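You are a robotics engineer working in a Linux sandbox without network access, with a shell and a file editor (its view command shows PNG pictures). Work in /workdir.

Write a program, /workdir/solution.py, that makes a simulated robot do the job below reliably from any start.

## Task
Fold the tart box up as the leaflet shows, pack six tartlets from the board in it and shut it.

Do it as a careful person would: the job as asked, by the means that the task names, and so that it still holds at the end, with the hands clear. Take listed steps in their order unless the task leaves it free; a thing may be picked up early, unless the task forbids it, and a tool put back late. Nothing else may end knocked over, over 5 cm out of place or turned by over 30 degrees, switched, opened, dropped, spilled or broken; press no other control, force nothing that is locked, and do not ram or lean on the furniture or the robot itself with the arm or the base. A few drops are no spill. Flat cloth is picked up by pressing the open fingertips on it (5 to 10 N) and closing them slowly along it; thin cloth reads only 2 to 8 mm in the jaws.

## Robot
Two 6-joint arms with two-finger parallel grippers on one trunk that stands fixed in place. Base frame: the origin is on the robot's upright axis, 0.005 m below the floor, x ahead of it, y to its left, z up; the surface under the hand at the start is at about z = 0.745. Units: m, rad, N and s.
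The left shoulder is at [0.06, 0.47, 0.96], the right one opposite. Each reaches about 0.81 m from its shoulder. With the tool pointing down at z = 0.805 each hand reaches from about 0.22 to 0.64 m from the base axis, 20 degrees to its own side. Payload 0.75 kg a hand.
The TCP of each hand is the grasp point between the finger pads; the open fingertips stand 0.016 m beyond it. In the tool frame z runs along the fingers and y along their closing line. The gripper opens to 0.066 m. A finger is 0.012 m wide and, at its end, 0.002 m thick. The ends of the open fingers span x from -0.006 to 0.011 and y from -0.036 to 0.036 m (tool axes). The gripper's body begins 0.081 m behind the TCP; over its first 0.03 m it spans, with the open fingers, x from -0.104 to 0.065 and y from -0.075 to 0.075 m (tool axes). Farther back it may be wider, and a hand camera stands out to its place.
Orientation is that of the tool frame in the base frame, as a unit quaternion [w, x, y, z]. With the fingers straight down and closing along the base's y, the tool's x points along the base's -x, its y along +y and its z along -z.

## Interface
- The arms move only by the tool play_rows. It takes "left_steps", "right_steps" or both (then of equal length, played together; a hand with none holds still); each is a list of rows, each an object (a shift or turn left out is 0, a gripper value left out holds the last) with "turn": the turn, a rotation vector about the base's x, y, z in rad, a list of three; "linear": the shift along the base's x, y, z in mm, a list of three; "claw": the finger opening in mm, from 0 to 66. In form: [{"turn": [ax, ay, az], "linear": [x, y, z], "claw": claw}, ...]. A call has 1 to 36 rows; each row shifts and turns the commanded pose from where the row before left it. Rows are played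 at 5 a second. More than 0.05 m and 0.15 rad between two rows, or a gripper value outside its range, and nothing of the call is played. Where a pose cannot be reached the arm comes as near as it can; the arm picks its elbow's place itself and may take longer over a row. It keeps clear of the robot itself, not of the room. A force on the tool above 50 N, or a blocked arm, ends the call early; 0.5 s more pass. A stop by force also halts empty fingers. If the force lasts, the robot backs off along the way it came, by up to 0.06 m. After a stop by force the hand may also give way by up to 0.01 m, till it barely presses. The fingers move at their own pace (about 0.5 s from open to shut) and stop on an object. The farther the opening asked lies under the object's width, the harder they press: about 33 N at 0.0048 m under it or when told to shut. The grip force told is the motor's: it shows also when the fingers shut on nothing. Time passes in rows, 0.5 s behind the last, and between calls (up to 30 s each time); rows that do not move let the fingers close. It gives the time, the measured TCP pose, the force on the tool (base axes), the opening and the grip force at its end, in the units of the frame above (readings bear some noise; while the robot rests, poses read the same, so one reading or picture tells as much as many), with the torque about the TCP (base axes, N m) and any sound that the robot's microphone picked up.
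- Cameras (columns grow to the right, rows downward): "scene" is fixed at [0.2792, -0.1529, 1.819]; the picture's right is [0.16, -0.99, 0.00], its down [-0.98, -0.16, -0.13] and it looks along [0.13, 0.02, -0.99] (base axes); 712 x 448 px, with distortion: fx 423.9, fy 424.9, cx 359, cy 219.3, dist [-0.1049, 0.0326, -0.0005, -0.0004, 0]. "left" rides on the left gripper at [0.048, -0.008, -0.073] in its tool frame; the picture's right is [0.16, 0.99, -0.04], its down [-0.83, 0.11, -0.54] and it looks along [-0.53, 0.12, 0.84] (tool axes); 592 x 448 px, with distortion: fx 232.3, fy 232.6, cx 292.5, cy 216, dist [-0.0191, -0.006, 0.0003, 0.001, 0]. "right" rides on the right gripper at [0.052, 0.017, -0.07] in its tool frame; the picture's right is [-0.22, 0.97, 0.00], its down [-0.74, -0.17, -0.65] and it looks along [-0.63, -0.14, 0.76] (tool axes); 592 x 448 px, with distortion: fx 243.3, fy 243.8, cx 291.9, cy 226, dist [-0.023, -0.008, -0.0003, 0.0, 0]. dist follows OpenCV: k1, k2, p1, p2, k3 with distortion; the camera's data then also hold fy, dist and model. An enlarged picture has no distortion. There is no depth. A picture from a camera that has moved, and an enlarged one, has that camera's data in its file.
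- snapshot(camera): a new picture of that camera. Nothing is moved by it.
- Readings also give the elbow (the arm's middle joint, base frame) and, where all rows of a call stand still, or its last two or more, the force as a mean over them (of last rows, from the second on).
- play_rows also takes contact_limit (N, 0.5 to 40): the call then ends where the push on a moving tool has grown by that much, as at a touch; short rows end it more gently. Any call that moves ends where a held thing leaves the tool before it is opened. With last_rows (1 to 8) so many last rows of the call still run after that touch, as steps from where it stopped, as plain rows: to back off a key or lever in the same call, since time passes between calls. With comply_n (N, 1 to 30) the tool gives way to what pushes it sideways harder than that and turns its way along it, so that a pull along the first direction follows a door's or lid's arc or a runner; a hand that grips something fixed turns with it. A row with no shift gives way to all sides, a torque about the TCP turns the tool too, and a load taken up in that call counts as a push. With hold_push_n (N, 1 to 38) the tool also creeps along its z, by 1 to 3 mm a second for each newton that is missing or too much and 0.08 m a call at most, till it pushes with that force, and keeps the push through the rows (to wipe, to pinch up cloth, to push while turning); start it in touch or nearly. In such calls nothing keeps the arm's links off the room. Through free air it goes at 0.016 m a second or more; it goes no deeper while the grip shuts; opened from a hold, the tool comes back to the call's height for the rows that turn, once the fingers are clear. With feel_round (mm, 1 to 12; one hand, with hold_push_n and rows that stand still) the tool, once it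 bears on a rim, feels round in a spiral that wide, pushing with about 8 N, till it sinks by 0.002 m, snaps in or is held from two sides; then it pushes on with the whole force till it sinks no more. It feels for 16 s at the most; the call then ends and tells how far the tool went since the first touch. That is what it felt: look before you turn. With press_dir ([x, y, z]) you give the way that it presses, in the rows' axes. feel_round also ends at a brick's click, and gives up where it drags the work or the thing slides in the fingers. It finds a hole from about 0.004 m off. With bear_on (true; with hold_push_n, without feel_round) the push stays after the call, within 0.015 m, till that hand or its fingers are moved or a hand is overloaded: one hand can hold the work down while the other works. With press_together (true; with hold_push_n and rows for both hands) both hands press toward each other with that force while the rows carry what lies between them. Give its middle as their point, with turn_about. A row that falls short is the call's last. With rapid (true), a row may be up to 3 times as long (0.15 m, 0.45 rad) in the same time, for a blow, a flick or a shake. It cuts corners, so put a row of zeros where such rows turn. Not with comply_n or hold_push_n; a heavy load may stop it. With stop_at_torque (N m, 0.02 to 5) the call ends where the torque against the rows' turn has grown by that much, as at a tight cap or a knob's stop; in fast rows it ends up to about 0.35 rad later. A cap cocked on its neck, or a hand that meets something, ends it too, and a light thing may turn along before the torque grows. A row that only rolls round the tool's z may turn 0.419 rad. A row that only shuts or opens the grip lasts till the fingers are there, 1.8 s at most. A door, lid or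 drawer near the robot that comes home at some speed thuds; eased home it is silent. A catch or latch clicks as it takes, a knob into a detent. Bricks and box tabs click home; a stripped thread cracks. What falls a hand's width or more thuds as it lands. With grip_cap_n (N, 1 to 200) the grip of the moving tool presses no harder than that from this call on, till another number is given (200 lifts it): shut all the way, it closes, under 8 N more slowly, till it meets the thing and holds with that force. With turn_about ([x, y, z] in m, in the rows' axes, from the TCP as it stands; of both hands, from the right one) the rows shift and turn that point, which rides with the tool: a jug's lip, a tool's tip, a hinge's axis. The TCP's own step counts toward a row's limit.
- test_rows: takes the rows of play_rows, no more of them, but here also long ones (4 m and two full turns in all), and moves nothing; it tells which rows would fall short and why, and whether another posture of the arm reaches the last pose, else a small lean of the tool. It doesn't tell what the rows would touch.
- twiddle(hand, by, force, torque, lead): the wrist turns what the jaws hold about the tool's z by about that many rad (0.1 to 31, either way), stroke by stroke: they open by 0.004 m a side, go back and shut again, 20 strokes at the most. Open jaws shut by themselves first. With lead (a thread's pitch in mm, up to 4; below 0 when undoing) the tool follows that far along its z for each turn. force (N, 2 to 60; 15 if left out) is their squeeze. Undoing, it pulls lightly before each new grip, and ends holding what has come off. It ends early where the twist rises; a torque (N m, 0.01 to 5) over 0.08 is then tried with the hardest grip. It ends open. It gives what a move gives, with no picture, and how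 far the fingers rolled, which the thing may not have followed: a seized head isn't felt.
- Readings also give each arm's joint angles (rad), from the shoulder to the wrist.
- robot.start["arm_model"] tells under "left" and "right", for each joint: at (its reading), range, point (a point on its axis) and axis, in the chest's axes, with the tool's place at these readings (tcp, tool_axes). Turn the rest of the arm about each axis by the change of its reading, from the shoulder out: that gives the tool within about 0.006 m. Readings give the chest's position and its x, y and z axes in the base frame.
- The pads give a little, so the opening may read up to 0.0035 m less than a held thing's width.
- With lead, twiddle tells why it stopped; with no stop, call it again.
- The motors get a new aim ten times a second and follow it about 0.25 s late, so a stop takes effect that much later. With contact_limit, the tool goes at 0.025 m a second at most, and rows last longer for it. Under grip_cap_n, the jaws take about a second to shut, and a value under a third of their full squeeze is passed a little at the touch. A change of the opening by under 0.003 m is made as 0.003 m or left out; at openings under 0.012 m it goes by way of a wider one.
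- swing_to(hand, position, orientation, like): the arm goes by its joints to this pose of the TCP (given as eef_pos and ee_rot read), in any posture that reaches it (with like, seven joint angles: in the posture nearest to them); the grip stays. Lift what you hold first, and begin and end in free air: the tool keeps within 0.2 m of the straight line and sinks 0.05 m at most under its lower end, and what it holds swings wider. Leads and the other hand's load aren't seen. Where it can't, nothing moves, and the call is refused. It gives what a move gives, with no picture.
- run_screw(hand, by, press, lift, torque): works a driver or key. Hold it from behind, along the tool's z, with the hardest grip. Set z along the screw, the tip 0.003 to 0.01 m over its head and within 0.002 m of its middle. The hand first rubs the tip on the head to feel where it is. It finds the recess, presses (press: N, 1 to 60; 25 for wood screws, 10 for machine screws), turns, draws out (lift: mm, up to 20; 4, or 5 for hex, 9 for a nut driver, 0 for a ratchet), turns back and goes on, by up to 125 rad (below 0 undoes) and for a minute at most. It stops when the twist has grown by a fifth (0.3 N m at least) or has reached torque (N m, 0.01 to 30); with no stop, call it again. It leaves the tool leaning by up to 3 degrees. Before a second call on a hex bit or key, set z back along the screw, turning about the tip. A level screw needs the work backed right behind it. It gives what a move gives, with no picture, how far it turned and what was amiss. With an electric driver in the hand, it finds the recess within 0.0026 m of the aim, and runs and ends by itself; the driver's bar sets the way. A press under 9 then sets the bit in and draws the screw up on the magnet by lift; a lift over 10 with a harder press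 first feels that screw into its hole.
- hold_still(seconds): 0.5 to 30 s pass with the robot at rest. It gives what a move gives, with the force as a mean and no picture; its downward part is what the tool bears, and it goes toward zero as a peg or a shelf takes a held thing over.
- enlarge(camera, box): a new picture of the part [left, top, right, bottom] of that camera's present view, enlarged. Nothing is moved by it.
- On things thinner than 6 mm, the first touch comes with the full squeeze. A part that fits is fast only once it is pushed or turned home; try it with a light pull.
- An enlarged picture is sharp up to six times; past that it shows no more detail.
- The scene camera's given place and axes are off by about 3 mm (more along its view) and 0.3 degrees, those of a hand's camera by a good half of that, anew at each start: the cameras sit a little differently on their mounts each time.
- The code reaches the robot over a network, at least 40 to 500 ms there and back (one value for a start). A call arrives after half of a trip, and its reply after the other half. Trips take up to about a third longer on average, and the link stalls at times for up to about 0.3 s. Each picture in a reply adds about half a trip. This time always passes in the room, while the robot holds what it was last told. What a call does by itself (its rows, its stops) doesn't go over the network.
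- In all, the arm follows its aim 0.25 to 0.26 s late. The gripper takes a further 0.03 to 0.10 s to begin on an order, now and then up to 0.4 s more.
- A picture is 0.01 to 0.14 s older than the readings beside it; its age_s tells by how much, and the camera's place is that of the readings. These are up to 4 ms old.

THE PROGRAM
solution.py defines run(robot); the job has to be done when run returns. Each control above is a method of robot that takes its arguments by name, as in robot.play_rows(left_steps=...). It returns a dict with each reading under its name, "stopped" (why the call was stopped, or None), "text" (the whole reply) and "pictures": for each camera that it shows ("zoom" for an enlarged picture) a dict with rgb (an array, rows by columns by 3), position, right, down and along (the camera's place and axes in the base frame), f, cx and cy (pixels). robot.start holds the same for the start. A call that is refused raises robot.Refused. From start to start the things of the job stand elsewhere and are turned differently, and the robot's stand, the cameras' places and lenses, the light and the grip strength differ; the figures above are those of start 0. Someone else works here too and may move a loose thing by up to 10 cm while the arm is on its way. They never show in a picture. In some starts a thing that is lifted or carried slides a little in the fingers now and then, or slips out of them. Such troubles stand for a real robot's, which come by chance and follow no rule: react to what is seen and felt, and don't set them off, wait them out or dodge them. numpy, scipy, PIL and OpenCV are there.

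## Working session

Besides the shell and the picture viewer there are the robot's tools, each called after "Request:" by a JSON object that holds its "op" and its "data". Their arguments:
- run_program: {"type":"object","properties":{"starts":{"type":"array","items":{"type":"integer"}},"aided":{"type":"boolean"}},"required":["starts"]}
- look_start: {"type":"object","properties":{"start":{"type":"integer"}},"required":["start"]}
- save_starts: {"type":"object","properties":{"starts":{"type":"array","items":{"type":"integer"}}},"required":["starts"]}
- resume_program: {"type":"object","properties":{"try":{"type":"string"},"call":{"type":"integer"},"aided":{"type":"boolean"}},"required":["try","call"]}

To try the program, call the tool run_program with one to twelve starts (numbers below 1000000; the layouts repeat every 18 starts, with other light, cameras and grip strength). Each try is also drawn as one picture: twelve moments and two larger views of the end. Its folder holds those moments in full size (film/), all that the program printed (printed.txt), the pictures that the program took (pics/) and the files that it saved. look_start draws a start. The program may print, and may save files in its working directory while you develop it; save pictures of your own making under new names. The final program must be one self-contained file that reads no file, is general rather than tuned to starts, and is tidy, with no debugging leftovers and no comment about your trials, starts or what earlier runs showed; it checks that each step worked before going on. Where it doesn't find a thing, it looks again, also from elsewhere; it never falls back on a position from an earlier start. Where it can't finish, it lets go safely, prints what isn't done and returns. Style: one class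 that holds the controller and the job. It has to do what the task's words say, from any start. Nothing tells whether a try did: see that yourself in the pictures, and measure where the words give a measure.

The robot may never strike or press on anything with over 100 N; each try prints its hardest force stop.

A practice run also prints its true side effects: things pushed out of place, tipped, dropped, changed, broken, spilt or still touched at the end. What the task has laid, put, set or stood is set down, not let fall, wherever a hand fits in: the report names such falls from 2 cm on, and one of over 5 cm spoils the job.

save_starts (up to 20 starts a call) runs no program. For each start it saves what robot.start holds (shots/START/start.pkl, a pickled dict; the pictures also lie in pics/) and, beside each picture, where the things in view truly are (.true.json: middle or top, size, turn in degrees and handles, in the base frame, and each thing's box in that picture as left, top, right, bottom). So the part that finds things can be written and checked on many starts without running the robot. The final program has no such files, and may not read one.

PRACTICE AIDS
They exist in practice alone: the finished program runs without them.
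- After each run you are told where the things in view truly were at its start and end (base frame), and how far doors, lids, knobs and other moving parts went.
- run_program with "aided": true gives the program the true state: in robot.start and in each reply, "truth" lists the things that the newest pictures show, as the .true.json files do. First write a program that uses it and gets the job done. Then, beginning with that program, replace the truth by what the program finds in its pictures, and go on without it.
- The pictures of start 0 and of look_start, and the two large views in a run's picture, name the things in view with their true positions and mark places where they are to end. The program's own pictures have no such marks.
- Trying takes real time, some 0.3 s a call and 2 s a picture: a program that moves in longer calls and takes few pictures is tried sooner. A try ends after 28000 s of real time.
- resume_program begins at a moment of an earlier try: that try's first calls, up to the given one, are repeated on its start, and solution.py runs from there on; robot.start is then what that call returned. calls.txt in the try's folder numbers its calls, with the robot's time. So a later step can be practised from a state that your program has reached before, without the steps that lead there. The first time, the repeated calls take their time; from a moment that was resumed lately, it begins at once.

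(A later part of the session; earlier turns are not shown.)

```bash
cd /workdir && cat src/b_vis.py src/c_ctl.py
```

```text
def project(picture, points):
    """Pixels of points given in the camera's own axes."""
    depth = np.maximum(points[..., 2], 1)
    x, y = points[..., 0] / depth, points[..., 1] / depth
    k = picture.get("dist", np.zeros(5))
    r2 = np.minimum(x * x + y * y, 4)
    radial = 1 + r2 * (k[0] + r2 * (k[1] + r2 * k[4]))
    x, y = (x * radial + 2 * k[2] * x * y + k[3] * (r2 + 2 * x * x),
            y * radial + 2 * k[3] * x * y + k[2] * (r2 + 2 * y * y))
    return np.stack([picture["cx"] + picture["f"] * x, picture["cy"] + picture.get("fy", picture["f"]) * y], -1)


def sample(image, pixels):
    pixels = pixels.astype(np.float32)
    return cv2.remap(image, pixels[..., 0], pixels[..., 1], cv2.INTER_LINEAR)


def greenness(colours):
    return np.log((colours[..., 1] + 8) / (colours[..., 0] + 8))


def place_points(frames, panel, points):
    axes, shifts = (np.array(column) for column in zip(*frames.values()))
    return np.einsum("nij,nj->ni", axes[panel], points) + shifts[panel]


def meets_box(frames, eye, rays):
    """Which of the rays from the eye (box frame) meet the box."""
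    hit = np.zeros(len(rays), bool)
    for name, (axes, shift) in frames.items():
        start, _, out = panel_edges(PANELS[name][3])
        origin, ways = (eye - shift) @ axes, rays @ axes
        for level in (0, CARD / 2, CARD):
            at = origin + ways * ((level - origin[2]) / (ways[:, 2] + 1e-9))[:, None]
            hit |= (at @ out.T - (start * out).sum(1) < 0.2).all(1)
    return hit


def match_outline(picture, eye, axes, angles, reach):
    """Look, within `reach` pixels of the box's expected outline, for where card borders on table.

    eye and axes are the camera's, in the box frame. Returns the outline's points (panel, flat place), the pixels and
    normals found for them, and how many points that should have shown were missed.
    """
    frames = panel_frames(angles)
    turned = np.array([frame[0] for frame in frames.values()])[RIM_PANEL]
    middle = place_points(frames, RIM_PANEL, RIM_POINT)
    out = np.einsum("nij,nj->ni", turned, RIM_OUT)
    across = unit(np.cross(middle - eye, np.cross(out, turned[:, :, 2])))
    across *= np.sign((across * out).sum(1))[:, None]
    flat = RIM_POINT + Z * CARD / 2 * np.sign((across * turned[:, :, 2]).sum(1))[:, None]
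    rays = place_points(frames, RIM_PANEL, flat) - eye
    far = np.linalg.norm(rays, axis=1)[:, None]
    pixel = project(picture, rays @ axes)
    height, width = picture["rgb"].shape[:2]
    keep = (rays @ axes[:, 2] > 0.5 * far[:, 0]) & (pixel > 4).all(1) & (pixel < (width - 5, height - 5)).all(1)
    for step in (2, 5):
        keep[keep] = ~meets_box(frames, eye, (rays + across * far * step / picture["f"])[keep])
    if keep.sum() < 5:
        return None
    tangent = unit(project(picture, (rays + np.cross(out, turned[:, :, 2])) @ axes) - pixel)
    normal = np.c_[tangent[:, 1], -tangent[:, 0]]
    normal *= np.sign(((project(picture, (rays + across) @ axes) - pixel) * normal).sum(1))[:, None]
    pixel, normal = pixel[keep], normal[keep]

    steps = np.arange(-reach - 4, reach + 4.1, 0.5)
    colours = sample(picture["smooth"], pixel[:, None] + normal[:, None] * steps[:, None])
    band = cv2.blur(colours, (5, 1))
    inner, outer = band[:, 2:-14], band[:, 14:-2]
    level = np.percentile(colours[..., 1], 90)
    rise = greenness(outer) - greenness(inner)
    valid = (rise > 0.07) & (inner[..., 1] > 0.42 * level) & (inner[..., 0] > 0.8 * outer[..., 0]) & (outer[..., 1] > 0.25 * level)
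    if valid.any():
        valid &= greenness(inner) > np.median(greenness(inner)[valid]) - 0.13
    white = cv2.GaussianBlur(colours[..., 0] - 0.5 * colours[..., 1], (5, 1), 1)
    fall = (white[:, 6:-10] - white[:, 10:-6]) / (inner[..., 1] + 20)
    best = np.clip((fall * valid).argmax(1), 1, fall.shape[1] - 2)
    rows = np.arange(len(best))
    a, b, c = fall[rows, best - 1], fall[rows, best], fall[rows, best + 1]
    found = valid[rows, best] & (b >= np.maximum(a, c)) & (b > 0.02)
    offset = steps[best + 8] + 0.25 * (a - c) / np.minimum(a - 2 * b + c, -1e-9)
    missed = ~found & (colours[:, len(steps) // 2 - 8:len(steps) // 2 + 9, 1].min(1) > 0.42 * level)
    return dict(panel=RIM_PANEL[keep][found], flat=flat[keep][found], normal=normal[found],
                pixel=(pixel + normal * offset[:, None])[found], missed=RIM_PANEL[keep][missed])


def outline_errors(picture, eye, axes, angles, match):
    points = place_points(panel_frames(angles), match["panel"], match["flat"])
    return ((project(picture, (points - eye) @ axes) - match["pixel"]) * match["normal"]).sum(1)


def fit_outline(pictures, model, start, spread, reaches, prior=None):
    """Adjust parameters till the box's outline fits the pictures.

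    model(parameters, picture) gives the camera's place and axes in the box frame, and the crease angles. `spread` is
    how far each parameter may be from `prior`. Returns the parameters, their spread afterwards, and for each panel the
    number of outline points that fit and that don't.
    """
    x = np.array(start, float)
    prior = x.copy() if prior is None else prior
    normal_matrix = np.eye(len(x))
    for reach in reaches:
        matches = [(picture, match_outline(picture, *model(x, picture), reach)) for picture in pictures]
        matches = [(picture, match) for picture, match in matches if match]

        def errors(p):
            return np.concatenate([[]] + [outline_errors(picture, *model(p, picture), match) for picture, match in matches])

        error = errors(x)
        slope = np.array([(errors(x + step * 1e-3) - error) * 1e3 for step in np.diag(spread)]).T
        for scale in (reach, reach / 2, reach / 3, reach / 4):
            weight = 1 / (1 + (error / scale) ** 2) ** 2 / max(1, reach / 4) ** 2
            normal_matrix = slope.T @ (slope * weight[:, None]) + np.eye(len(x))
            change = -np.linalg.solve(normal_matrix, slope.T @ (weight * error) + (x - prior) / spread)
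            x, error = x + change * spread, error + slope @ change
    panel, missed = (np.concatenate([[]] + [match[key] for _, match in matches]).astype(int) for key in ("panel", "missed"))
    close = abs(errors(x)) < 1.5
    fit_outline.last = matches, errors(x)  # DEV
    good, bad = (np.bincount(p, minlength=len(PANELS)) for p in (panel[close], np.r_[panel[~close], missed]))
    return x, spread * np.sqrt(np.diag(np.linalg.inv(normal_matrix))), good, bad


class Trouble(Exception):
    """A step did not go as it should."""


def gravity_sag(hand, q):
    """How far each joint gives under the arm's weight."""
    _, axes, spins, pivots = forward(hand, q)
    links = (unit(pivots[2] - pivots[1]), unit(pivots[3] - pivots[2]), axes[:, 2])
    gives = (vec(0, 13, 0, 0, 0, 0), vec(0, 9, 10, 0, 0, 0), vec(0, 3, 3, 6, 6, 0))
    return (sum(spins @ np.cross(link, -Z) * give for link, give in zip(links, gives)) + vec(0, 0, 3, 0, 2, 0)) / 1000


def waypoint(at, axes, claw, finger=0, gap=None, push=(0, 0, 0), speed=20.0):
    """A fingertip (finger -1 or 1, 0 for midway) at a place, pushing with a force, reached at `speed` mm a row."""
    tip = vec(3, finger * ((claw if gap is None else gap) / 2 + 1), 16)
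    return dict(tcp=at - axes @ tip, axes=axes, tip=tip, claw=float(claw), push=np.asarray(push, float), speed=speed)


PLINTH_EDGE, PLINTH_TOP = 181.0, 875.0
HAND_HULL = np.array([(x, y, z) for x, half, z in ((3, 36, 16), (-25, 70, -75), (25, 70, -75), (-25, 70, -115), (25, 70, -115),
                                                   (-115, 25, -100), (-115, 25, -145), (50, 25, -70), (-30, 35, -200), (30, 35, -200))
                      for y in (-half, half)], float)
HAND_BALLS = np.array([(3, 0, 0, 20), (0, -25, -45, 35), (0, 25, -45, 35), (0, -55, -95, 32), (0, 0, -95, 35), (0, 55, -95, 32),
                       (-85, 0, -122, 38), (57, 0, -78, 28), (0, 0, -150, 48), (0, 0, -200, 48)], float)
LANE = (300.0, 410.0)
ARM_ERRORS = vec(*[2.5] * 6, 8, 8, 8, 1.5, 1.5, 1.5, 0.2, 0.2, 0.2)
CELL = 4.0
GRID = np.dstack(np.meshgrid(np.arange(60, 900, CELL), np.arange(-600, 1000, CELL), indexing="ij"))


def hand_balls(way):
    return np.array([point["tcp"] + HAND_BALLS[:, :3] @ point["axes"].T for point in way])


def room_between(left, right):
    return (np.linalg.norm(left[:, None, :, None] - right[None, :, None], axis=-1) - HAND_BALLS[:, 3:] - HAND_BALLS[:, 3]).min()


class TartBoxJob:
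    def __init__(self, robot):
        self.robot = robot
        self.reading = robot.start
        self.errors = {hand: np.zeros(15) for hand in HANDS}    # joint zeros, base shift, camera shift and turn
        self.commanded = {hand: self.read_pose(hand) for hand in HANDS}
        self.wanted = {hand: self.pose(hand) for hand in HANDS}
        self.claw = {hand: None for hand in HANDS}
        self.push = {hand: np.zeros(3) for hand in HANDS}
        self.lead = {hand: np.outer((1, -1), JOINT_STICTION) for hand in HANDS}    # of the command, going up and down
        self.heading = {hand: np.zeros(6) for hand in HANDS}
        self.table = 745.0
        self.box = np.zeros(3)                                  # x, y, yaw
        self.angles = dict.fromkeys(CREASES, 0.0)
        self.scene_error = np.zeros(6)

    # ---- Arms

    def call(self, control, **arguments):
        reply = getattr(self.robot, control)(**arguments)
        if "left_eef_pos" in reply:
            self.reading = reply
        return reply

    def read_pose(self, hand):
        w, x, y, z = self.reading[hand + "_ee_rot"]
        return np.array(self.reading[hand + "_eef_pos"]) * 1000, Rotation.from_quat([x, y, z, w]).as_matrix()

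    def motors(self, hand):
        coarse = np.delete(self.reading[hand + "_joint angles"], 2) * JOINT_SIGN[hand]
        fine = inverse(hand, *self.read_pose(hand))
        return fine if fine is not None and abs(fine - coarse).max() < 0.02 else coarse

    def pose(self, hand, motors=None, errors=None):
        """Where the TCP truly is."""
        errors = self.errors[hand] if errors is None else errors
        tcp, axes = forward(hand, (self.motors(hand) if motors is None else motors) + np.radians(errors[:6]))[:2]
        return tcp + errors[6:9], axes

    def gap(self, hand):
        return self.reading[hand + "_finger_gap"] * 1000

    def joints(self, hand, tcp, axes, margin=0.0):
        """The motor angles that truly give this pose, or None where the arm can't take it."""
        q = inverse(hand, tcp - self.errors[hand][6:9], axes)
        if q is None:
            return None
        q = q - np.radians(self.errors[hand][:6])
        usable = (q > JOINT_LOW + margin).all() and (q < JOINT_HIGH - margin).all() and min(q[2], q[4]) > 0.26 + margin
        return q if usable else None

    def can_reach(self, hand, point, margin=0.15):
        q = self.joints(hand, point["tcp"], point["axes"], margin)
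        if q is None:
            return False
        for tcp, axes in (self.command(hand, q, point["push"]), (point["tcp"], point["axes"])):
            hull = tcp + HAND_HULL @ axes.T
            if ((hull[:, 0] < PLINTH_EDGE + 40 * margin) & (hull[:, 2] < PLINTH_TOP)).any():
                return False
        return hull[2:, 2].min() > self.table + 10

    def effort(self, hand, way):
        """How awkward a way is: out of reach, near the arm's limits, much leaning, or much turning of the wrist."""
        if not all(self.can_reach(hand, point, 0.0) for point in way):
            return 1000.0
        wrist = abs(self.joints(hand, way[0]["tcp"], way[0]["axes"]) - self.motors(hand)).max()
        tight = not all(self.can_reach(hand, point) for point in way)
        return 3 * wrist + 20 * tight + 40 * np.hypot(*way[0]["axes"][:2, 2])

    def best_ways(self, **choices):
        """Of several ways for one hand or both: those of least effort that keep the hands apart."""
        ways = [choices.get(hand) or [[dict(tcp=self.wanted[hand][0], axes=self.wanted[hand][1], push=self.push[hand])]] for hand in HANDS]
        cost = np.add.outer(*([self.effort(hand, way) for way in own] for hand, own in zip(HANDS, ways)))
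        room = np.array([[room_between(left, right) for right in map(hand_balls, ways[1])] for left in map(hand_balls, ways[0])])
        best = np.unravel_index((cost - 0.5 * np.minimum(room, 70) - 3 * np.minimum(room, 25)).argmin(), cost.shape)
        chosen = [own[k] for hand, own, k in zip(HANDS, ways, best) if hand in choices]
        return chosen if len(chosen) > 1 else chosen[0]

    def command(self, hand, q, push):
        """The pose to command so that the joints come to q, allowing for their sag, their friction and the push wanted."""
        tcp, _, spins, pivots = forward(hand, q)
        strain = np.cross(spins, tcp - pivots) @ push / JOINT_STIFFNESS
        lead = (self.lead[hand] * (1 + np.outer((1, -1), self.heading[hand]))).mean(0)
        return forward(hand, q - gravity_sag(hand, q) + lead + strain)[:2]

    def play(self, commands, options):
        """Play as many of the commands (for each hand: place, axes, opening) as one call takes. Returns the rest, and why it stopped."""
        rows, done = {hand + "_steps": [] for hand in commands[0]}, []
        for number, command in enumerate(commands):
            steps = {hand: (tcp - self.commanded[hand][0], rotvec(axes @ self.commanded[hand][1].T)) for hand, (tcp, axes, _) in command.items()}
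            count = int(max(max(np.linalg.norm(shift) / 49, np.linalg.norm(spin) / 0.148) for shift, spin in steps.values())) + 1
            if len(done) + count > 36:
                break
            for hand, (tcp, axes, claw) in command.items():
                row = {"linear": list(steps[hand][0] / count), "turn": list(steps[hand][1] / count)}
                rows[hand + "_steps"] += [row if claw in (None, self.claw[hand]) else dict(row, claw=claw)] + [row] * (count - 1)
                self.commanded[hand], self.claw[hand] = (tcp, axes), claw
            done += [number] * count
        reply = self.call("play_rows", **rows, **options)
        if "out of reach" in reply["text"]:
            for hand in commands[0]:
                self.wake(hand)
            return commands, "an arm fell short"
        if not reply["stopped"]:
            return commands[done[-1] + 1:], None
        for hand in commands[0]:
            self.commanded[hand], self.claw[hand] = self.read_pose(hand), None
        row = re.search(r"stopped in row (\d+)", reply["text"])
        return commands[done[:int(row[1]) if row else None][-1]:], reply["stopped"]

    def path(self, hand, way):
        """Joint angles, opening and push, row by row. A waypoint with no speed is reached by the joints' own way."""
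        (tcp, axes), push = self.wanted[hand], self.push[hand]
        q = self.joints(hand, tcp, axes)
        steps = [(self.motors(hand) if q is None else q, self.claw[hand], push)]
        for point in way:
            begin, q0 = tcp + axes @ point["tip"], steps[-1][0]
            shift, spin = point["tcp"] + point["axes"] @ point["tip"] - begin, rotvec(point["axes"] @ axes.T)
            q1 = self.joints(hand, point["tcp"], point["axes"])
            if q1 is None:
                raise Trouble(f"the {hand} arm can't reach there")
            if point["speed"]:
                count = int(max(np.linalg.norm(shift) / point["speed"], np.linalg.norm(spin) / 0.1)) + 1
            else:
                count = int(max(np.linalg.norm(shift) / 40, np.linalg.norm(spin) / 0.13, abs(q1 - q0).max() / 0.18)) + 1
            eased = point is way[-1] and np.linalg.norm(shift) > 8 * count
            for part in np.r_[1:count, [count - 0.4, count - 0.1] if eased else [], count] / count:
                now = turn(spin * part) @ axes
                q = self.joints(hand, begin + shift * part - now @ point["tip"], now) if point["speed"] else q0 + (q1 - q0) * part
                if q is None or abs(q - steps[-1][0]).max() > 1:
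                    raise Trouble(f"the {hand} arm can't follow that way")
                steps.append((q, point["claw"], push + (point["push"] - push) * part))
            tcp, axes, push = point["tcp"], point["axes"], point["push"]
        return steps

    def move(self, left=(), right=(), carrying=False, **options):
        """Take one hand or both through waypoints."""
        ways = {hand: list(way) for hand, way in zip(HANDS, (left, right)) if len(way)}
        paths = {hand: self.path(hand, way) for hand, way in ways.items()}
        tracks = {hand: [] for hand in ways}
        for hand, path in paths.items():
            if path[-1][1] != path[-2][1]:
                path.append(path[-1])
            # The fingers answer a row sooner than the arm does, so they are told a row later.
            for (q_before, claw, _), (q, _, push) in zip(path, path[1:]):
                self.heading[hand] = np.clip(self.heading[hand] + (q - q_before) / 0.002, -1, 1)
                tracks[hand].append((*self.command(hand, q, push), claw))
            last = ways[hand][-1]
            self.wanted[hand], self.push[hand] = (last["tcp"], last["axes"]), last["push"]
        commands = [{hand: track[min(k, len(track) - 1)] for hand, track in tracks.items()} for k in range(max(map(len, tracks.values())))]
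        stops = 0
        while commands:
            commands, why = self.play(commands, options)
            stops += bool(why)
            # Card that parts from a finger while it is being folded stops a call too; the fold then goes on.
            if why and (carrying or stops > 4 or "left the tool" not in why):
                for hand in ways:
                    self.wanted[hand], self.push[hand] = self.pose(hand), np.zeros(3)
                raise Trouble(why)

    def settle(self, hand, way, within=1.5, **options):
        """Move through free air, then nudge the joints that friction has left off their aim."""
        for _ in range(4):
            self.move(**{hand: way}, **options)
            off = self.joints(hand, *self.wanted[hand]) - self.motors(hand)
            heading, usual = self.heading[hand], np.outer((1, -1), JOINT_STICTION)
            learnt = np.array([heading == 1, heading == -1]) * off * np.where(off * heading > 0, 0.7, 0.4)
            self.lead[hand] = np.clip(self.lead[hand] + learnt, usual - 0.012, usual + 0.012)
            if np.linalg.norm(self.pose(hand)[0] - self.wanted[hand][0]) < within:
                return
            self.heading[hand], way = np.where(abs(off) > 0.001, np.sign(off), 0), way[-1:]

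    def wake(self, hand):
        """Make the arm's commanded pose a known one."""
        tcp, axes = self.read_pose(hand)
        x, y, z, w = Rotation.from_matrix(axes).as_quat()
        self.call("swing_to", hand=hand, position=list(tcp / 1000), orientation=[w, x, y, z],
                  like=list(self.reading[hand + "_joint angles"]))
        self.commanded[hand], self.wanted[hand] = (tcp, axes), self.pose(hand)

    # ---- Seeing

    def picture(self, camera, reply=None):
        picture = dict((reply or self.call("snapshot", camera=camera))["pictures"][camera], camera=camera)
        picture["smooth"] = cv2.GaussianBlur(picture["rgb"].astype(np.float32), (0, 0), 0.7)
        eye, axes = np.array(picture["position"]) * 1000, np.c_[picture["right"], picture["down"], picture["along"]]
        if camera in HANDS:
            tcp, tool = self.read_pose(camera)
            picture["motors"], eye, axes = self.motors(camera), (eye - tcp) @ tool, tool.T @ axes
        picture["mount"] = eye, axes
        return picture

    def camera(self, picture, errors=None):
        """The true place and axes of the camera that took a picture."""
        eye, axes = picture["mount"]
        if picture["camera"] not in HANDS:
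            errors = self.scene_error if errors is None else errors
            return eye + errors[:3], turn(np.radians(errors[3:])) @ axes
        errors = self.errors[picture["camera"]] if errors is None else errors
        tcp, tool = self.pose(picture["camera"], picture["motors"], errors)
        return tcp + tool @ (eye + errors[9:12]), tool @ turn(np.radians(errors[12:])) @ axes

    def box_frame(self, box=None):
        x, y, yaw = self.box if box is None else box
        return vec(x, y, self.table), about(Z, yaw)

    def seen_from_box(self, camera, box=None):
        origin, axes = self.box_frame(box)
        return (camera[0] - origin) @ axes, axes.T @ camera[1]

    def top_view(self, picture, height=0.0):
        """The picture laid onto GRID, at a height over the table."""
        eye, axes = self.camera(picture)
        points = (np.dstack([GRID, np.full(GRID.shape[:2], self.table + height)]) - eye) @ axes
        return sample(picture["smooth"], project(picture, points)) * (points[..., 2:] > 0.5 * np.linalg.norm(points, axis=2)[..., None])

    def table_and_card(self, picture):
        """Which cells of GRID show bare table, and which show something white."""
        view = self.top_view(picture)
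        green, light = greenness(view), view[..., 1]
        middle = (abs(GRID - (470, 200)) < (200, 500)).all(2) & (light > 60)
        table_green = np.percentile(green[middle], 85)
        table_light = np.median(light[middle & (abs(green - table_green) < 0.04)])
        bright = middle & (light > table_light) & (green < table_green - 0.08) & (green > table_green - 0.4)
        card_green = np.median(green[bright]) if bright.any() else table_green - 0.25
        share = (green - card_green) / (table_green - card_green)
        return (share > 0.55) & (light > 0.45 * table_light), (abs(share) < 0.45) & (light > 0.75 * table_light)

    def search_box(self, picture, yaws):
        """The place and yaw at which the box's plan best covers something white with table around it."""
        table, card = (mask.astype(np.float32) for mask in self.table_and_card(picture))
        frames, best = panel_frames(self.angles), (-np.inf, None)
        for yaw in yaws:
            shape = np.zeros((191, 191), np.float32)
            for name, (axes, shift) in frames.items():
                corners = (panel_edges(PANELS[name][3])[0] @ axes.T + shift) @ about(Z, yaw).T
                cv2.fillConvexPoly(shape, np.round(corners[:, 1::-1] / CELL + 95).astype(np.int32), 1)
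            border = cv2.dilate(shape, np.ones((9, 9))) - shape
            score = sum(cv2.filter2D(image, -1, kernel, borderType=cv2.BORDER_CONSTANT)
                        for image, kernel in ((0.3 * card - 2 * table, shape), (table - 3 * card, border)))
            if score.max() > best[0]:
                best = score.max(), vec(*GRID[np.unravel_index(score.argmax(), score.shape)], yaw)
        return best[1]

    def find_blank(self, picture):
        """Find the flat blank in a scene picture; its known size also gives the table's height."""
        def model(x, _):
            eye, axes = self.seen_from_box(self.camera(picture), x[:3])
            return eye - Z * x[3], axes, {}

        guess = np.r_[self.search_box(picture, np.arange(-180, 180, 3)), 0]
        x, _, good, bad = fit_outline([picture], model, guess, vec(15, 15, 4, 8), (8, 5, 3, 2))
        self.box, self.table = x[:3], self.table + x[3]
        return good.sum(), bad.sum()

    def calibration_views(self, hand, count):
        """Poses from which the hand's camera sees the blank, picked to tell the most about the arm's errors."""
        origin, box_axes = self.box_frame()
        marks = origin + RIM_POINT[(abs(RIM_POINT[:, :2] - (0, 75)) > (120, 255)).any(1)][::5] @ box_axes.T
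        picture, random, options = self.picture(hand, self.robot.start), np.random.default_rng(0), []
        for _ in range(6000):
            at = vec(random.uniform(*LANE), origin[1] + random.uniform(-330, 330), self.table + random.uniform(100, 170))
            along = unit(origin + box_axes @ vec(random.uniform(-90, 90), random.uniform(-170, 300), 0) - at - Z * 90)
            point = waypoint(at, tool_axes(along, about(Z, random.uniform(0, 360))[0]), 66, speed=0)
            if along[2] > -cos(42) or at[0] - 200 * along[0] > LANE[1] + 50 or not self.can_reach(hand, point, 0.3):
                continue
            picture["motors"] = self.joints(hand, point["tcp"], point["axes"])
            cameras = [self.camera(picture, errors) for errors in np.r_[np.zeros((1, 15)), np.diag(ARM_ERRORS) / 100]]
            pixels = np.array([project(picture, (marks - eye) @ axes) for eye, axes in cameras])
            shown = (abs(pixels[0] - (296, 105)) < (270, 85)).all(1) & (unit(marks - cameras[0][0]) @ cameras[0][1][:, 2] > 0.6)
            if shown.sum() >= 14:
                slope = (pixels[1:] - pixels[0])[:, shown].reshape(15, -1) * 100 / np.sqrt(shown.sum())
                options.append((slope @ slope.T, picture["motors"], point))
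            if len(options) == 150:
                break
        known, chosen = np.eye(15), []
        for _ in range(min(count, len(options))):
            chosen.append(options.pop(int(np.argmax([np.linalg.slogdet(known + option[0])[1] for option in options]))))
            known += chosen[-1][0]
        q = self.motors(hand)
        while chosen:
            _, q, point = chosen.pop(int(np.argmin([abs(option[1] - q).max() for option in chosen])))
            yield point

    def calibrate(self, hand, count):
        """Learn the arm's errors from pictures of the flat blank."""
        def model(errors, picture):
            return *self.seen_from_box(self.camera(picture, errors)), {}

        pictures = []
        for point in list(self.calibration_views(hand, count)):
            self.move(**{hand: [point, point]})
            pictures.append(self.picture(hand))
        errors, spread, good, bad = fit_outline(pictures, model, self.errors[hand], ARM_ERRORS, (40, 30, 20, 12, 6, 3, 3), np.zeros(15))
        self.errors[hand] = errors
        self.wanted[hand] = self.pose(hand)
        print(hand, errors.round(2), spread.round(2), good.sum(), bad.sum())  # DEV

    def park(self, hand):
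        at = vec(300, 720 if hand == "left" else -380, self.table + 230)
        self.move(**{hand: [waypoint(at, tool_axes(-Z, Y), 66, speed=0)]})

    def at(self, place, along, closing, claw, box=None, push=(0, 0, 0), **more):
        """A waypoint given in the box's frame."""
        origin, axes = self.box_frame(box)
        return waypoint(origin + axes @ place, axes @ tool_axes(along, closing), claw, push=axes @ push, **more)

    def look(self, hand, loose=(), shift=8.0):
        """Correct the box's place, and the angles of the loose creases (name: how far each may be off)."""
        loose = dict(loose)

        def model(x, picture):
            return *self.seen_from_box(self.camera(picture), x[:3]), {**self.angles, **dict(zip(loose, x[3:]))}

        start = np.r_[self.box, [self.angles[name] for name in loose]]
        x, spread, good, bad = fit_outline([self.picture(hand)], model, start, vec(shift, shift, shift / 4, *loose.values()), (20, 12, 8, 4, 3))
        self.box = x[:3]
        self.angles.update(zip(loose, x[3:]))
        return spread, good, bad
```

```bash
cd /workdir && cat src/d_fold.py src/e_front.py dev/harness.py dev/x1.py dev/x4.py dev/dry.py
```

```text
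    # ---- Folding a flap with one hand: one finger holds the card down inside the crease, the other works the flap

    def straddle(self, flap, inside, height, roll, gap, claw=None, press=0.0, pull=0.0, **more):
        """The holding fingertip `inside` the crease, with the hand rolled so that the other finger rises."""
        out, sense = flap["out"], flap["sense"]
        return self.at(flap["crease"] - out * inside + Z * height, out * sin(roll) - Z * cos(roll), sense * (out * cos(roll) + Z * sin(roll)),
                       gap if claw is None else claw, finger=-sense, gap=gap, push=-press * Z - pull * out, **more)

    def flap(self, name, length, along=0.0):
        _, out, crease, _ = PANELS[name]
        flaps = [dict(name=name, out=out, length=length, crease=out * crease + abs(np.cross(out, Z)) * along, sense=sense) for sense in (1, -1)]
        return min(flaps, key=lambda flap: self.strain("left", self.straddle(flap, 16, 0, 0, 66)))

    def strain(self, hand, point):
        q = self.joints(hand, point["tcp"], point["axes"])
        return 99 if q is None else abs(q[5]) + 10 * (not self.can_reach(hand, point, 0.0))

    def hover(self, flap):
        below = self.straddle(flap, 16, 0, 0, 66)
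        ahead = unit((below["tcp"] - SHOULDER["left"]) * (1, 1, 0))
        for lean in (0, 10, 20, 30):
            along = ahead * sin(lean) - Z * cos(lean)
            point = waypoint(below["tcp"] - along * 150, tool_axes(along, below["axes"][:, 1]), 66, speed=0)
            if self.can_reach("left", point):
                break
        self.move([point] * 2)

    def hold_down(self, flap, inside, roll, press):
        self.settle("left", [self.straddle(flap, inside, 60, roll, 66, speed=35), self.straddle(flap, inside, 10, roll, 66)], within=3)
        self.move([self.straddle(flap, inside, CARD, roll, 66, press=press * k / 3, speed=5) for k in range(4)])

    def let_go(self, flap, inside, roll, press=22):
        gaps = np.r_[np.arange(self.gap("left") + 4, 64, 7), 66]
        way = [self.straddle(flap, inside, CARD, roll, gap, press=press) for gap in gaps]
        self.move(way + [self.straddle(flap, inside, CARD, roll, 66, press=press / 2), self.straddle(flap, inside, 8, roll, 66),
                         self.straddle(flap, inside, 12, 0, 66), self.straddle(flap, min(inside, 25), 60, 0, 66)])

    def pry(self, flap, top=33, cap=20, press=30, pull=7):
        """Pinch the flap's edge and roll the hand, so that friction lifts it."""
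        length, angle = flap["length"], self.angles[flap["name"]]
        inside = 63.5 - length * cos(angle) - 2 * sin(angle)
        up_finger = max(length * sin(angle) - 0.7, 0)

        def roll_and_gap(a):
            edge = vec(inside + length * cos(a), length * sin(a) - 2.7)
            gap = np.sqrt(edge @ edge - up_finger ** 2)
            return bearing(edge) - bearing((gap, up_finger)), gap - 1

        self.hold_down(flap, inside, -2.3, press)
        self.move([self.straddle(flap, inside, CARD, -2.3, roll_and_gap(angle)[1], 0, press, pull - 1)] * 7, grip_cap_n=cap)
        steps = [step for step in map(roll_and_gap, np.arange(angle + 2, 90, 3)) if step[0] < top]
        for part in np.array_split(steps, 2):
            self.move([self.straddle(flap, inside, CARD, roll, gap, 0, press + 4, pull + 1) for roll, gap in part])
            roll, gap = part[-1]
            if self.gap("left") < gap - 10:
                break
        self.let_go(flap, inside, roll)

    def bend(self, flap, end, press=28):
        """Close the fingers on a flap that is off the table, roll the hand on over it, and let it come back slowly."""
        length, angle = flap["length"], self.angles[flap["name"]]
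        inside = min(60 - length * cos(angle), 45)
        steps = [(0, 66, angle)]
        for a in np.arange(angle, end, 0.5):
            face = np.linspace(0, length, 100)[:, None] * vec(cos(a), sin(a)) + vec(inside + 1.6 * sin(a), -2 - 1.6 * cos(a))
            if a < 138:
                roll = np.clip((a - 65) * 0.75, 0, 42)
                touched = np.argmax(face @ vec(cos(roll), sin(roll)) * (face @ vec(-sin(roll), cos(roll)) >= 0))
            else:
                roll = bearing(face[touched])
            gap = min(face[touched] @ vec(cos(roll), sin(roll)) - 1, steps[-1][1])
            if steps[-1][1] - gap >= 3 or abs(roll - steps[-1][0]) > 4 or a >= end - 0.5:
                steps.append((roll, gap, a))
        self.hold_down(flap, inside, 0, press)
        self.move([self.straddle(flap, inside, CARD, roll, gap, None, press, np.interp(a, (30, 120, 150), (2, 5, 0))) for roll, gap, a in steps],
                  grip_cap_n=200)
        rest = self.angles[flap["name"]] = rest_angle(end)
        back = [step for step in steps[::-1] if step[2] > rest - 15]
        self.move([self.straddle(flap, inside, CARD, roll, gap, None, press) for roll, gap, _ in back])
        self.let_go(flap, inside, back[-1][0])

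    def on_wall(self, flap, angle, up, claw, box=None, **more):
        """The fingertips astride a standing flap, `up` from its crease."""
        out, roll = flap["out"], np.clip(angle - 90, -15, 50)
        return self.at(flap["crease"] + Z * CARD / 2 + (out * cos(angle) + Z * sin(angle)) * up, out * sin(roll) - Z * cos(roll),
                       flap["sense"] * (out * cos(roll) + Z * sin(roll)), claw, box, **more)

    def crease(self, flap, end, press):
        """Take a standing flap by its top and press it over."""
        angle, up = self.angles[flap["name"]], flap["length"] - 12
        self.settle("left", [self.on_wall(flap, angle, up + 45, 36, speed=0), self.on_wall(flap, angle, up, 36)], within=2)
        self.move([self.on_wall(flap, angle, up, 0)] * 4, grip_cap_n=200)
        rest = self.angles[flap["name"]] = rest_angle(end - 6)
        for angles in (np.r_[np.arange(angle, end, 5), end], np.arange(end, rest, -4)):
            self.move([self.on_wall(flap, a, up, 0, push=-Z * np.interp(a, (85, 100, 145), (0, 5, press))) for a in angles])
        self.move([self.on_wall(flap, rest, up, claw) for claw in (8, 14, 24, 24)])

    def carry(self, sign, goal):
        """Slide the box to a place by one of its side walls."""
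        angle = self.angles[SIDES[sign] + " side"]
        flap = self.flap(SIDES[sign] + " side", 47.2)
        self.settle("left", [self.on_wall(flap, angle, 20, 24)], within=2)
        self.move([self.on_wall(flap, angle, 20, 0)] * 4, grip_cap_n=200)
        count = int(max(np.linalg.norm((goal - self.box)[:2]) / 12, abs(goal - self.box)[2] / 2.5)) + 1
        self.move([self.on_wall(flap, angle, 20, 0, box) for box in np.linspace(self.box, goal, count + 1)])
        self.box = goal
        self.move([self.on_wall(flap, angle, 20, claw) for claw in (15, 30, 30)])

    # ---- Two-handed folds

    def leaning(self, hand, lean, aside=0.0):
        """The way the fingers point, in the box's frame, when a hand leans back towards its shoulder."""
        origin, axes = self.box_frame()
        return unit((origin - SHOULDER[hand]) * (1, 1, 0)) @ axes @ about(Z, -aside) * sin(lean) - Z * cos(lean)

    def pressing(self, hand, place, lean, closing, claw, press):
        """The way down to press the box on the table."""
        along = self.leaning(hand, lean)
        along -= closing * (along @ closing) * (claw > 0)
        return [self.at(vec(*place, height), along, closing, claw, push=-Z * push, speed=speed)
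                for height, push, speed in ((90, 0, 0), (12, 0, 25), (CARD, 0, 5), (CARD, press / 2, 5), (CARD, press, 5))]

    def press(self, hand, way):
        self.settle(hand, way[:2], within=3, grip_cap_n=200)
        self.move(**{hand: way[2:]})

    def on_ear(self, name, angle, up, claw, sense, lean, side=84.0, **more):
        """The fingertips astride an ear, near its free end."""
        wall, out = PANELS[name][:2]
        axes, shift = panel_frames({wall: side, name: angle})[name]
        place = axes @ (PANELS[wall][1] * (96.5 + up) + out * (abs(PANELS[name][3][1][1]) - 17) + Z * CARD / 2) + shift
        along = self.leaning("left", lean) + Z - axes @ PANELS[wall][1]
        return self.at(place, along, axes[:, 2] * sense, claw, **more)

    def fold_ear(self, sign, end, far):
        name = f"{SIDES[sign]} {end} ear"
        angle, side, rest = self.angles[name], self.angles[SIDES[sign] + " side"], rest_angle(far)
        steps = [(angle, 85, 30, side), (angle, 31, 30, side)] + [(angle, 31, 0, 84)] * 4
        steps += [(a, 31, 0, 84) for a in np.r_[np.linspace(angle, far, 12), far, np.linspace(far, rest, 8)]]
        steps += [(rest, 31, claw, 84) for claw in (0, 8, 14, 24, 24)] + [(rest, 85, 24, 84)]
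        ways = [[self.on_ear(name, a, up, claw, sense, lean, side) for a, up, claw, side in steps] for sense in (1, -1) for lean in (0, 6, 12)]
        holds = [self.pressing("right", (-sign * x, -170), lean, about(Z, yaw)[0], 0, 15) for x in (35, 70) for lean in (20, 30, 40)
                 for yaw in range(0, 360, 45)]
        way, hold = self.best_ways(left=ways, right=holds)
        self.press("right", hold)
        self.settle("left", [dict(way[0], speed=0), way[1]], within=2.5, grip_cap_n=200)
        self.move(way[2:7])
        self.move(way[7:13])
        self.move(way[13:19])
        self.move(way[19:28])
        self.move(way[28:])
        return hold

    def hold_base(self, x, y, press):
        self.press("left", self.best_ways(left=[self.pressing("left", (x, y), lean, closing, 66, press) for closing in (X, -X) for lean in (10, 20)]))

    def raise_front_wall(self):
        """With the left hand holding the base, the right hand's lower finger gets under the front wall and stands it up."""
        def scoop(lean, aside, angle, radius, lift=0.0):
            along = self.leaning("right", np.interp(angle, (10, 90), (lean, 35)), aside)
            return self.at(vec(-20, -86.5 - radius * cos(angle), CARD / 2 + radius * sin(angle)), along, Y, 66, finger=-1,
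                           push=vec(0, sin(angle), cos(angle)) * lift, speed=8)

        steps = [(35, 150), (3, 108), (2, 80), (3, 62)] + [(a, np.interp(a, (10, 50), (60, 40)), 3) for a in range(10, 91, 8)]
        steps += [(a, 40) for a in range(80, 20, -10)] + [(15, 70), (15, 100), (35, 150)]
        self.hold_base(-20, 55, 25)
        way = self.best_ways(right=[[scoop(lean, aside, *step) for step in steps] for lean in (45, 50) for aside in (0, 15, 30, 45)])
        self.settle("right", [dict(way[0], speed=0), dict(way[1], speed=20)], within=2.5)
        for k in range(2, 15, 3):
            self.move(right=way[k:min(k + 3, 15)])
        self.move(right=way[15:])
        self.rise("left", 110)

    def rise(self, hand, by, back=0.0):
        tcp, axes = self.wanted[hand]
        self.move(**{hand: [waypoint(tcp + axes @ vec(3, 0, 16 - back) + Z * by, axes, self.gap(hand) if self.claw[hand] is None else self.claw[hand])]})

    def on_inner_wall(self, wall, inner, up, claw, sense, press=0.0):
        axes, shift = panel_frames({"front wall": wall, "inner wall": inner})["inner wall"]
        roll = np.clip(wall + inner - 90, -10, 62)
        return self.at(axes @ vec(25, -140.5 - up, CARD / 2) + shift, -Y * sin(roll) - Z * cos(roll), Y * sense, claw, push=-Z * press)

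    def turn_inner_wall(self):
        wall, inner = self.angles["front wall"], self.angles["inner wall"] + self.angles["wall top"]
        steps = [(wall, inner, 75, 44), (wall, inner, 31, 44)] + [(wall, inner, 31, 0)] * 4
        steps += [(a, inner, 31, 0) for a in np.linspace(wall, 88, 8)] + [(88, a, 31, 0) for a in np.linspace(inner, 72, 7)]
        way = self.best_ways(left=[[self.on_inner_wall(*step, sense, np.interp(step[0], (wall, 80), (0, 7))) for step in steps] for sense in (1, -1)])
        self.settle("left", [dict(way[0], speed=0), way[1]], within=2.5, grip_cap_n=200)
        self.move(way[2:7])
        self.move(way[7:14])
        self.move(way[14:])
        hold = self.best_ways(right=[[self.at(vec(-76, -76, height), self.leaning("right", lean, aside), Y, 0, push=-Z * push, speed=speed)
                                      for height, push, speed in ((110, 0, 0), (68, 0, 20), (61, 0, 5), (59, 8, 5), (57, 16, 5))]
                                     for lean in (20, 30, 40) for aside in (-15, 0, 15, 30)])
        self.press("right", hold)
        self.move([dict(way[-1], claw=claw, push=np.zeros(3)) for claw in (12, 12)])
        self.rise("left", 0, 40)


import pickle, builtins, traceback, time
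np.set_printoptions(suppress=True, linewidth=200, precision=1)
_f=open('out.txt','w')
def print(*a): builtins.print(*a,file=_f,flush=True)
_s=lambda a,k=1:'('+' '.join('%.*f'%(k,x) for x in a)+')'
_n=lambda n:''.join(w[0] for w in n.split())
class Dev(TartBoxJob):
    def __init__(s,robot):
        super().__init__(robot); s.n=0; s.T={}; s.log=[]; s.tips={h:0 for h in HANDS}; s.shown={}; s.t0=None; s.quiet=False; s.take(robot.start)
    def take(s,r):
        for t in r.get('truth',[]):
            if t['name']!='tartlet': s.T[t['name'].replace('tart box ','')]=t
        if 'truth' in r: s.fresh=[t['name'].replace('tart box ','') for t in r['truth']]; s.tarts=[t for t in r['truth'] if t['name']=='tartlet']
    def call(s,c,**k):
        s.n+=1; r=super().call(c,**k); s.take(r)
        if c!='snapshot' and c!='enlarge':
            extra=[l for l in r['text'].split('\n') if not l.startswith(('time','left_','right_','chest','left joints','right joints','stops so far'))]
            if extra: print('  !!',[e[:200] for e in extra])
        return r
    def tbox(s):
        b=s.T['tart box']; t=vec(b['centre'][0]*1000,b['centre'][1]*1000,b['yaw'])
        if s.t0 is None: s.t0=s.box-t
        return t+s.t0
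    def truth(s):
        if not s.T: return ''
        d=s.tbox()-s.box; now={'box':_s(np.r_[d[:2]@about(Z,s.box[2])[:2,:2],d[2]],0)+('tilt%g'%s.T['tart box']['tilt'] if s.T['tart box']['tilt'] else '')}
        now.update({_n(n):'%.0f'%(round(t['now'])+0.) for n,t in s.T.items() if 'now' in t})
        o=' '.join('%s=%s'%kv for kv in now.items() if s.shown.get(kv[0],'0')!=kv[1]); s.shown=now; return o
    def sync(s,box=True):
        s.angles.update({n:t['now'] for n,t in s.T.items() if n in s.angles})
        if box: s.box=s.tbox()
    def move(s,left=(),right=(),**k):
        import sys; fr=sys._getframe(1); tag=(fr.f_back if fr.f_code.co_name=='settle' else fr).f_code.co_name; n=s.n
        try: super().move(left,right,**k)
        finally:
            o='%d %s:'%(s.n,tag); c,B=s.box_frame()
            for h,w in zip(HANDS,(left,right)):
                if not len(w): continue
                p,R=s.pose(h); g=s.gap(h); sd=np.sign(w[-1]['tip'][1]); tp=lambda k:_s((p+R@vec(3,k*(g/2+1),16)-c)@B)
                o+=' %s%s%s F%s g%.1f/%.0f'%(h[0].upper(),tp(sd),tp(-sd) if sd else '',_s(s.reading[h+'_contact_force']@B,0),g,s.reading[h+'_grip_force'])
            if s.n>n and not s.quiet and tag not in QUIET: print(o,s.truth())
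    def picture(s,camera,reply=None):
        p=super().picture(camera,reply); s.log.append(dict(n=s.n,pic={k:v for k,v in p.items() if k!='smooth'},state=s.state())); return p
    def state(s): return pickle.loads(pickle.dumps({k:v for k,v in s.__dict__.items() if k not in('robot','log','reading')}))
    def look(s,*a,**k):
        b=s.box.copy(); an=dict(s.angles); r=super().look(*a,**k); d=s.box-b
        print('%d look moved'%s.n,_s(np.r_[d[:2]@about(Z,b[2])[:2,:2],d[2]]),' '.join('%s~%.0f'%(_n(n),v) for n,v in s.angles.items() if v!=an[n]),'sd',_s(r[0]),r[1].sum(),r[2].sum(),s.truth()); return r
    def mark(s,name): pickle.dump(s.state(),open('state_%s.pkl'%name,'wb')); print('== mark',name,s.n,'t=%.0f'%s.reading['time'])
QUIET={'calibrate','park','hover','hold_down'}
STATE=None
def run(robot):
    g=Dev(robot)
    if STATE: g.__dict__.update(pickle.loads(STATE)); g.take(robot.start)
    try: exp(g)
    except Trouble as e: print('TROUBLE',e,[f.name for f in traceback.extract_tb(e.__traceback__)])
    except Exception: print(traceback.format_exc()[-700:])
    finally: g.mark('end'); pickle.dump(g.log,open('log.pkl','wb'))
QUIET|={'press','hold_base','hold_front','let_go','carry','front'}
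def side(g,sign):
    name=SIDES[sign]+' side'; f=g.flap(name,47.2); g.hover(f); g.sync(); g.quiet=True
    for k in range(5):
        if g.angles[name]>24: break
        g.pry(f,top=33 if g.angles[name]<8 else 40,cap=17 if g.angles[name]<8 else 12); g.sync()
    g.bend(f,120); g.sync(); g.quiet=False; g.crease(f,152,24); g.sync(); return f
def front(g):
    for sg in (-1,1):
        h=g.fold_ear(sg,'front',158)
        g.move([dict(g.at(vec(0,40,140),-Z,X*1,0),speed=0)],[dict(h[0],speed=20)])
    g.park('right'); g.sync(); g.mark('ears')
    f=g.flap('inner wall',44.8); g.hover(f)
    for k in range(4):
        if g.angles['inner wall']>22: break
        g.pry(f,cap=14,top=40,press=34,pull=4); g.sync()
    g.bend(f,130); g.sync(); g.mark('pre')
    g.raise_front_wall()
    g.move([g.at(vec(-35,55,110),-Z,g.wanted['left'][1][:,1]@g.box_frame()[1],66)]); g.picture('scene'); g.mark('S1')
def exp(g):
    if not STATE: start(g)
    g.lead={h:np.outer((1,-1),JOINT_STICTION) for h in HANDS}
    if g.angles['left side']>50: return front(g)
    if g.angles['right side']<50: side(g,1); g.mark('s1')
    f=g.flap('right side',47.2); g.carry(1,vec(397,265,0)); g.move([g.on_wall(f,85,90,30)]); f=side(g,-1); g.move([g.on_wall(f,85,90,30)]); g.mark('s2'); front(g)
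def start(g):
    for h in HANDS: g.wake(h)
    print(g.find_blank(g.picture('scene')),g.box,g.table); g.tbox(); print(g.t0)
    g.park('right'); g.calibrate('left',8); g.park('left'); g.calibrate('right',6); g.park('right'); g.mark('cal')
QUIET|={'let_go','pry'}
def exp(g):
    g.sync()
    f=g.flap('inner wall',44.8); g.hover(f)
    for k in range(3):
        if g.angles['inner wall']>22: break
        g.pry(f,cap=14,top=40,press=34,pull=4); g.sync()
    g.mark('pre'); g.raise_front_wall(); g.angles.update({'front wall':49,'inner wall':33}); g.sync(); g.mark('up'); g.turn_inner_wall(); g.mark('S1'); g.sync()
    def L(s,z,gap,sense=1,lean=8,claw=None,**k):
        return g.at(vec(66,s-86.5,z),-Z*cos(lean)-X*sin(lean),Y*sense,gap if claw is None else claw,finger=sense,gap=gap,**k)
    g.quiet=True; g.settle('left',[L(60,120,40),L(33,75,40)],within=3); g.quiet=False
    for a in range(90,136,15):
        g.move([L(34*sin(a),57+34*cos(a),40,push=(Y*cos(a)-Z*sin(a))*np.interp(a,(60,100),(2,8)),speed=4)])
    g.picture('left'); g.picture('right'); g.mark('S2')
# dry run of solution.py (with embedded STATE): checks reach / room only
import os,pickle,sys; os.chdir('/tmp'); G={}; exec(compile(open('/workdir/solution.py').read(),'/workdir/solution.py','exec'),G); globals().update({k:v for k,v in G.items() if k!='print'}); G['print']=lambda *a:None
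class R: start=pickle.load(open('/workdir/shots/12/start.pkl','rb'))
class Dry(Dev):
    def pose(s,h,*a,**k): return s.wanted[h] if hasattr(s,'wanted') and not a else super().pose(h,*a,**k)
    def motors(s,h): return s.joints(h,*s.wanted[h]) if hasattr(s,'wanted') else super().motors(h)
    def gap(s,h): return s.claw[h] or 50
    def play(s,c,o):
        for h in c[-1]: s.claw[h]=c[-1][h][2]
        return [],None
    def move(s,left=(),right=(),**k):
        fr=sys._getframe(1); tag=(fr.f_back if fr.f_code.co_name=='settle' else fr); tag='%s:%d'%(tag.f_code.co_name,tag.f_lineno)
        W=[list(w) or [dict(tcp=s.wanted[h][0],axes=s.wanted[h][1],push=s.push[h])] for h,w in zip(HANDS,(left,right))]
        r=room_between(*map(hand_balls,W)); bad=[(h,i) for h,w in zip(HANDS,(left,right)) for i,p in enumerate(w) if not s.can_reach(h,p,0)]
        if r<15 or bad: print(tag,'room %.0f'%r,bad)
        TartBoxJob.move(s,left,right,**k)
    def call(s,*a,**k): return s.reading
    sync=picture=mark=look=wake=lambda s,*a,**k:None
g=Dry(R); g.__dict__.update(pickle.loads(STATE))
try: exp(g); print('dry ok')
except Trouble as e: print('TROUBLE',e,['%s:%d'%(f.name,f.lineno) for f in traceback.extract_tb(e.__traceback__)])
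```

```bash
cd /workdir && ls runs | tail -5 && ls runs/047* runs/047*/film && cat last.sh
```

```text
045_start12
046_start12
047_start12
048_start12
049_start12
runs/047_start12:
calls.txt
film
film.png
log.pkl
out.txt
printed.txt
solution.py
state_ears.pkl
state_end.pkl
state_pre.pkl
state_s2.pkl

runs/047_start12/film:
00_153s.png
01_171s.png
02_181s.png
03_204s.png
04_217s.png
05_241s.png
06_256s.png
07_287s.png
08_303s.png
09_338s.png
10_356s.png
11_384s.png
#!/bin/bash
ls -d /workdir/runs/* | sort | tail -${1:-1} | head -1
```

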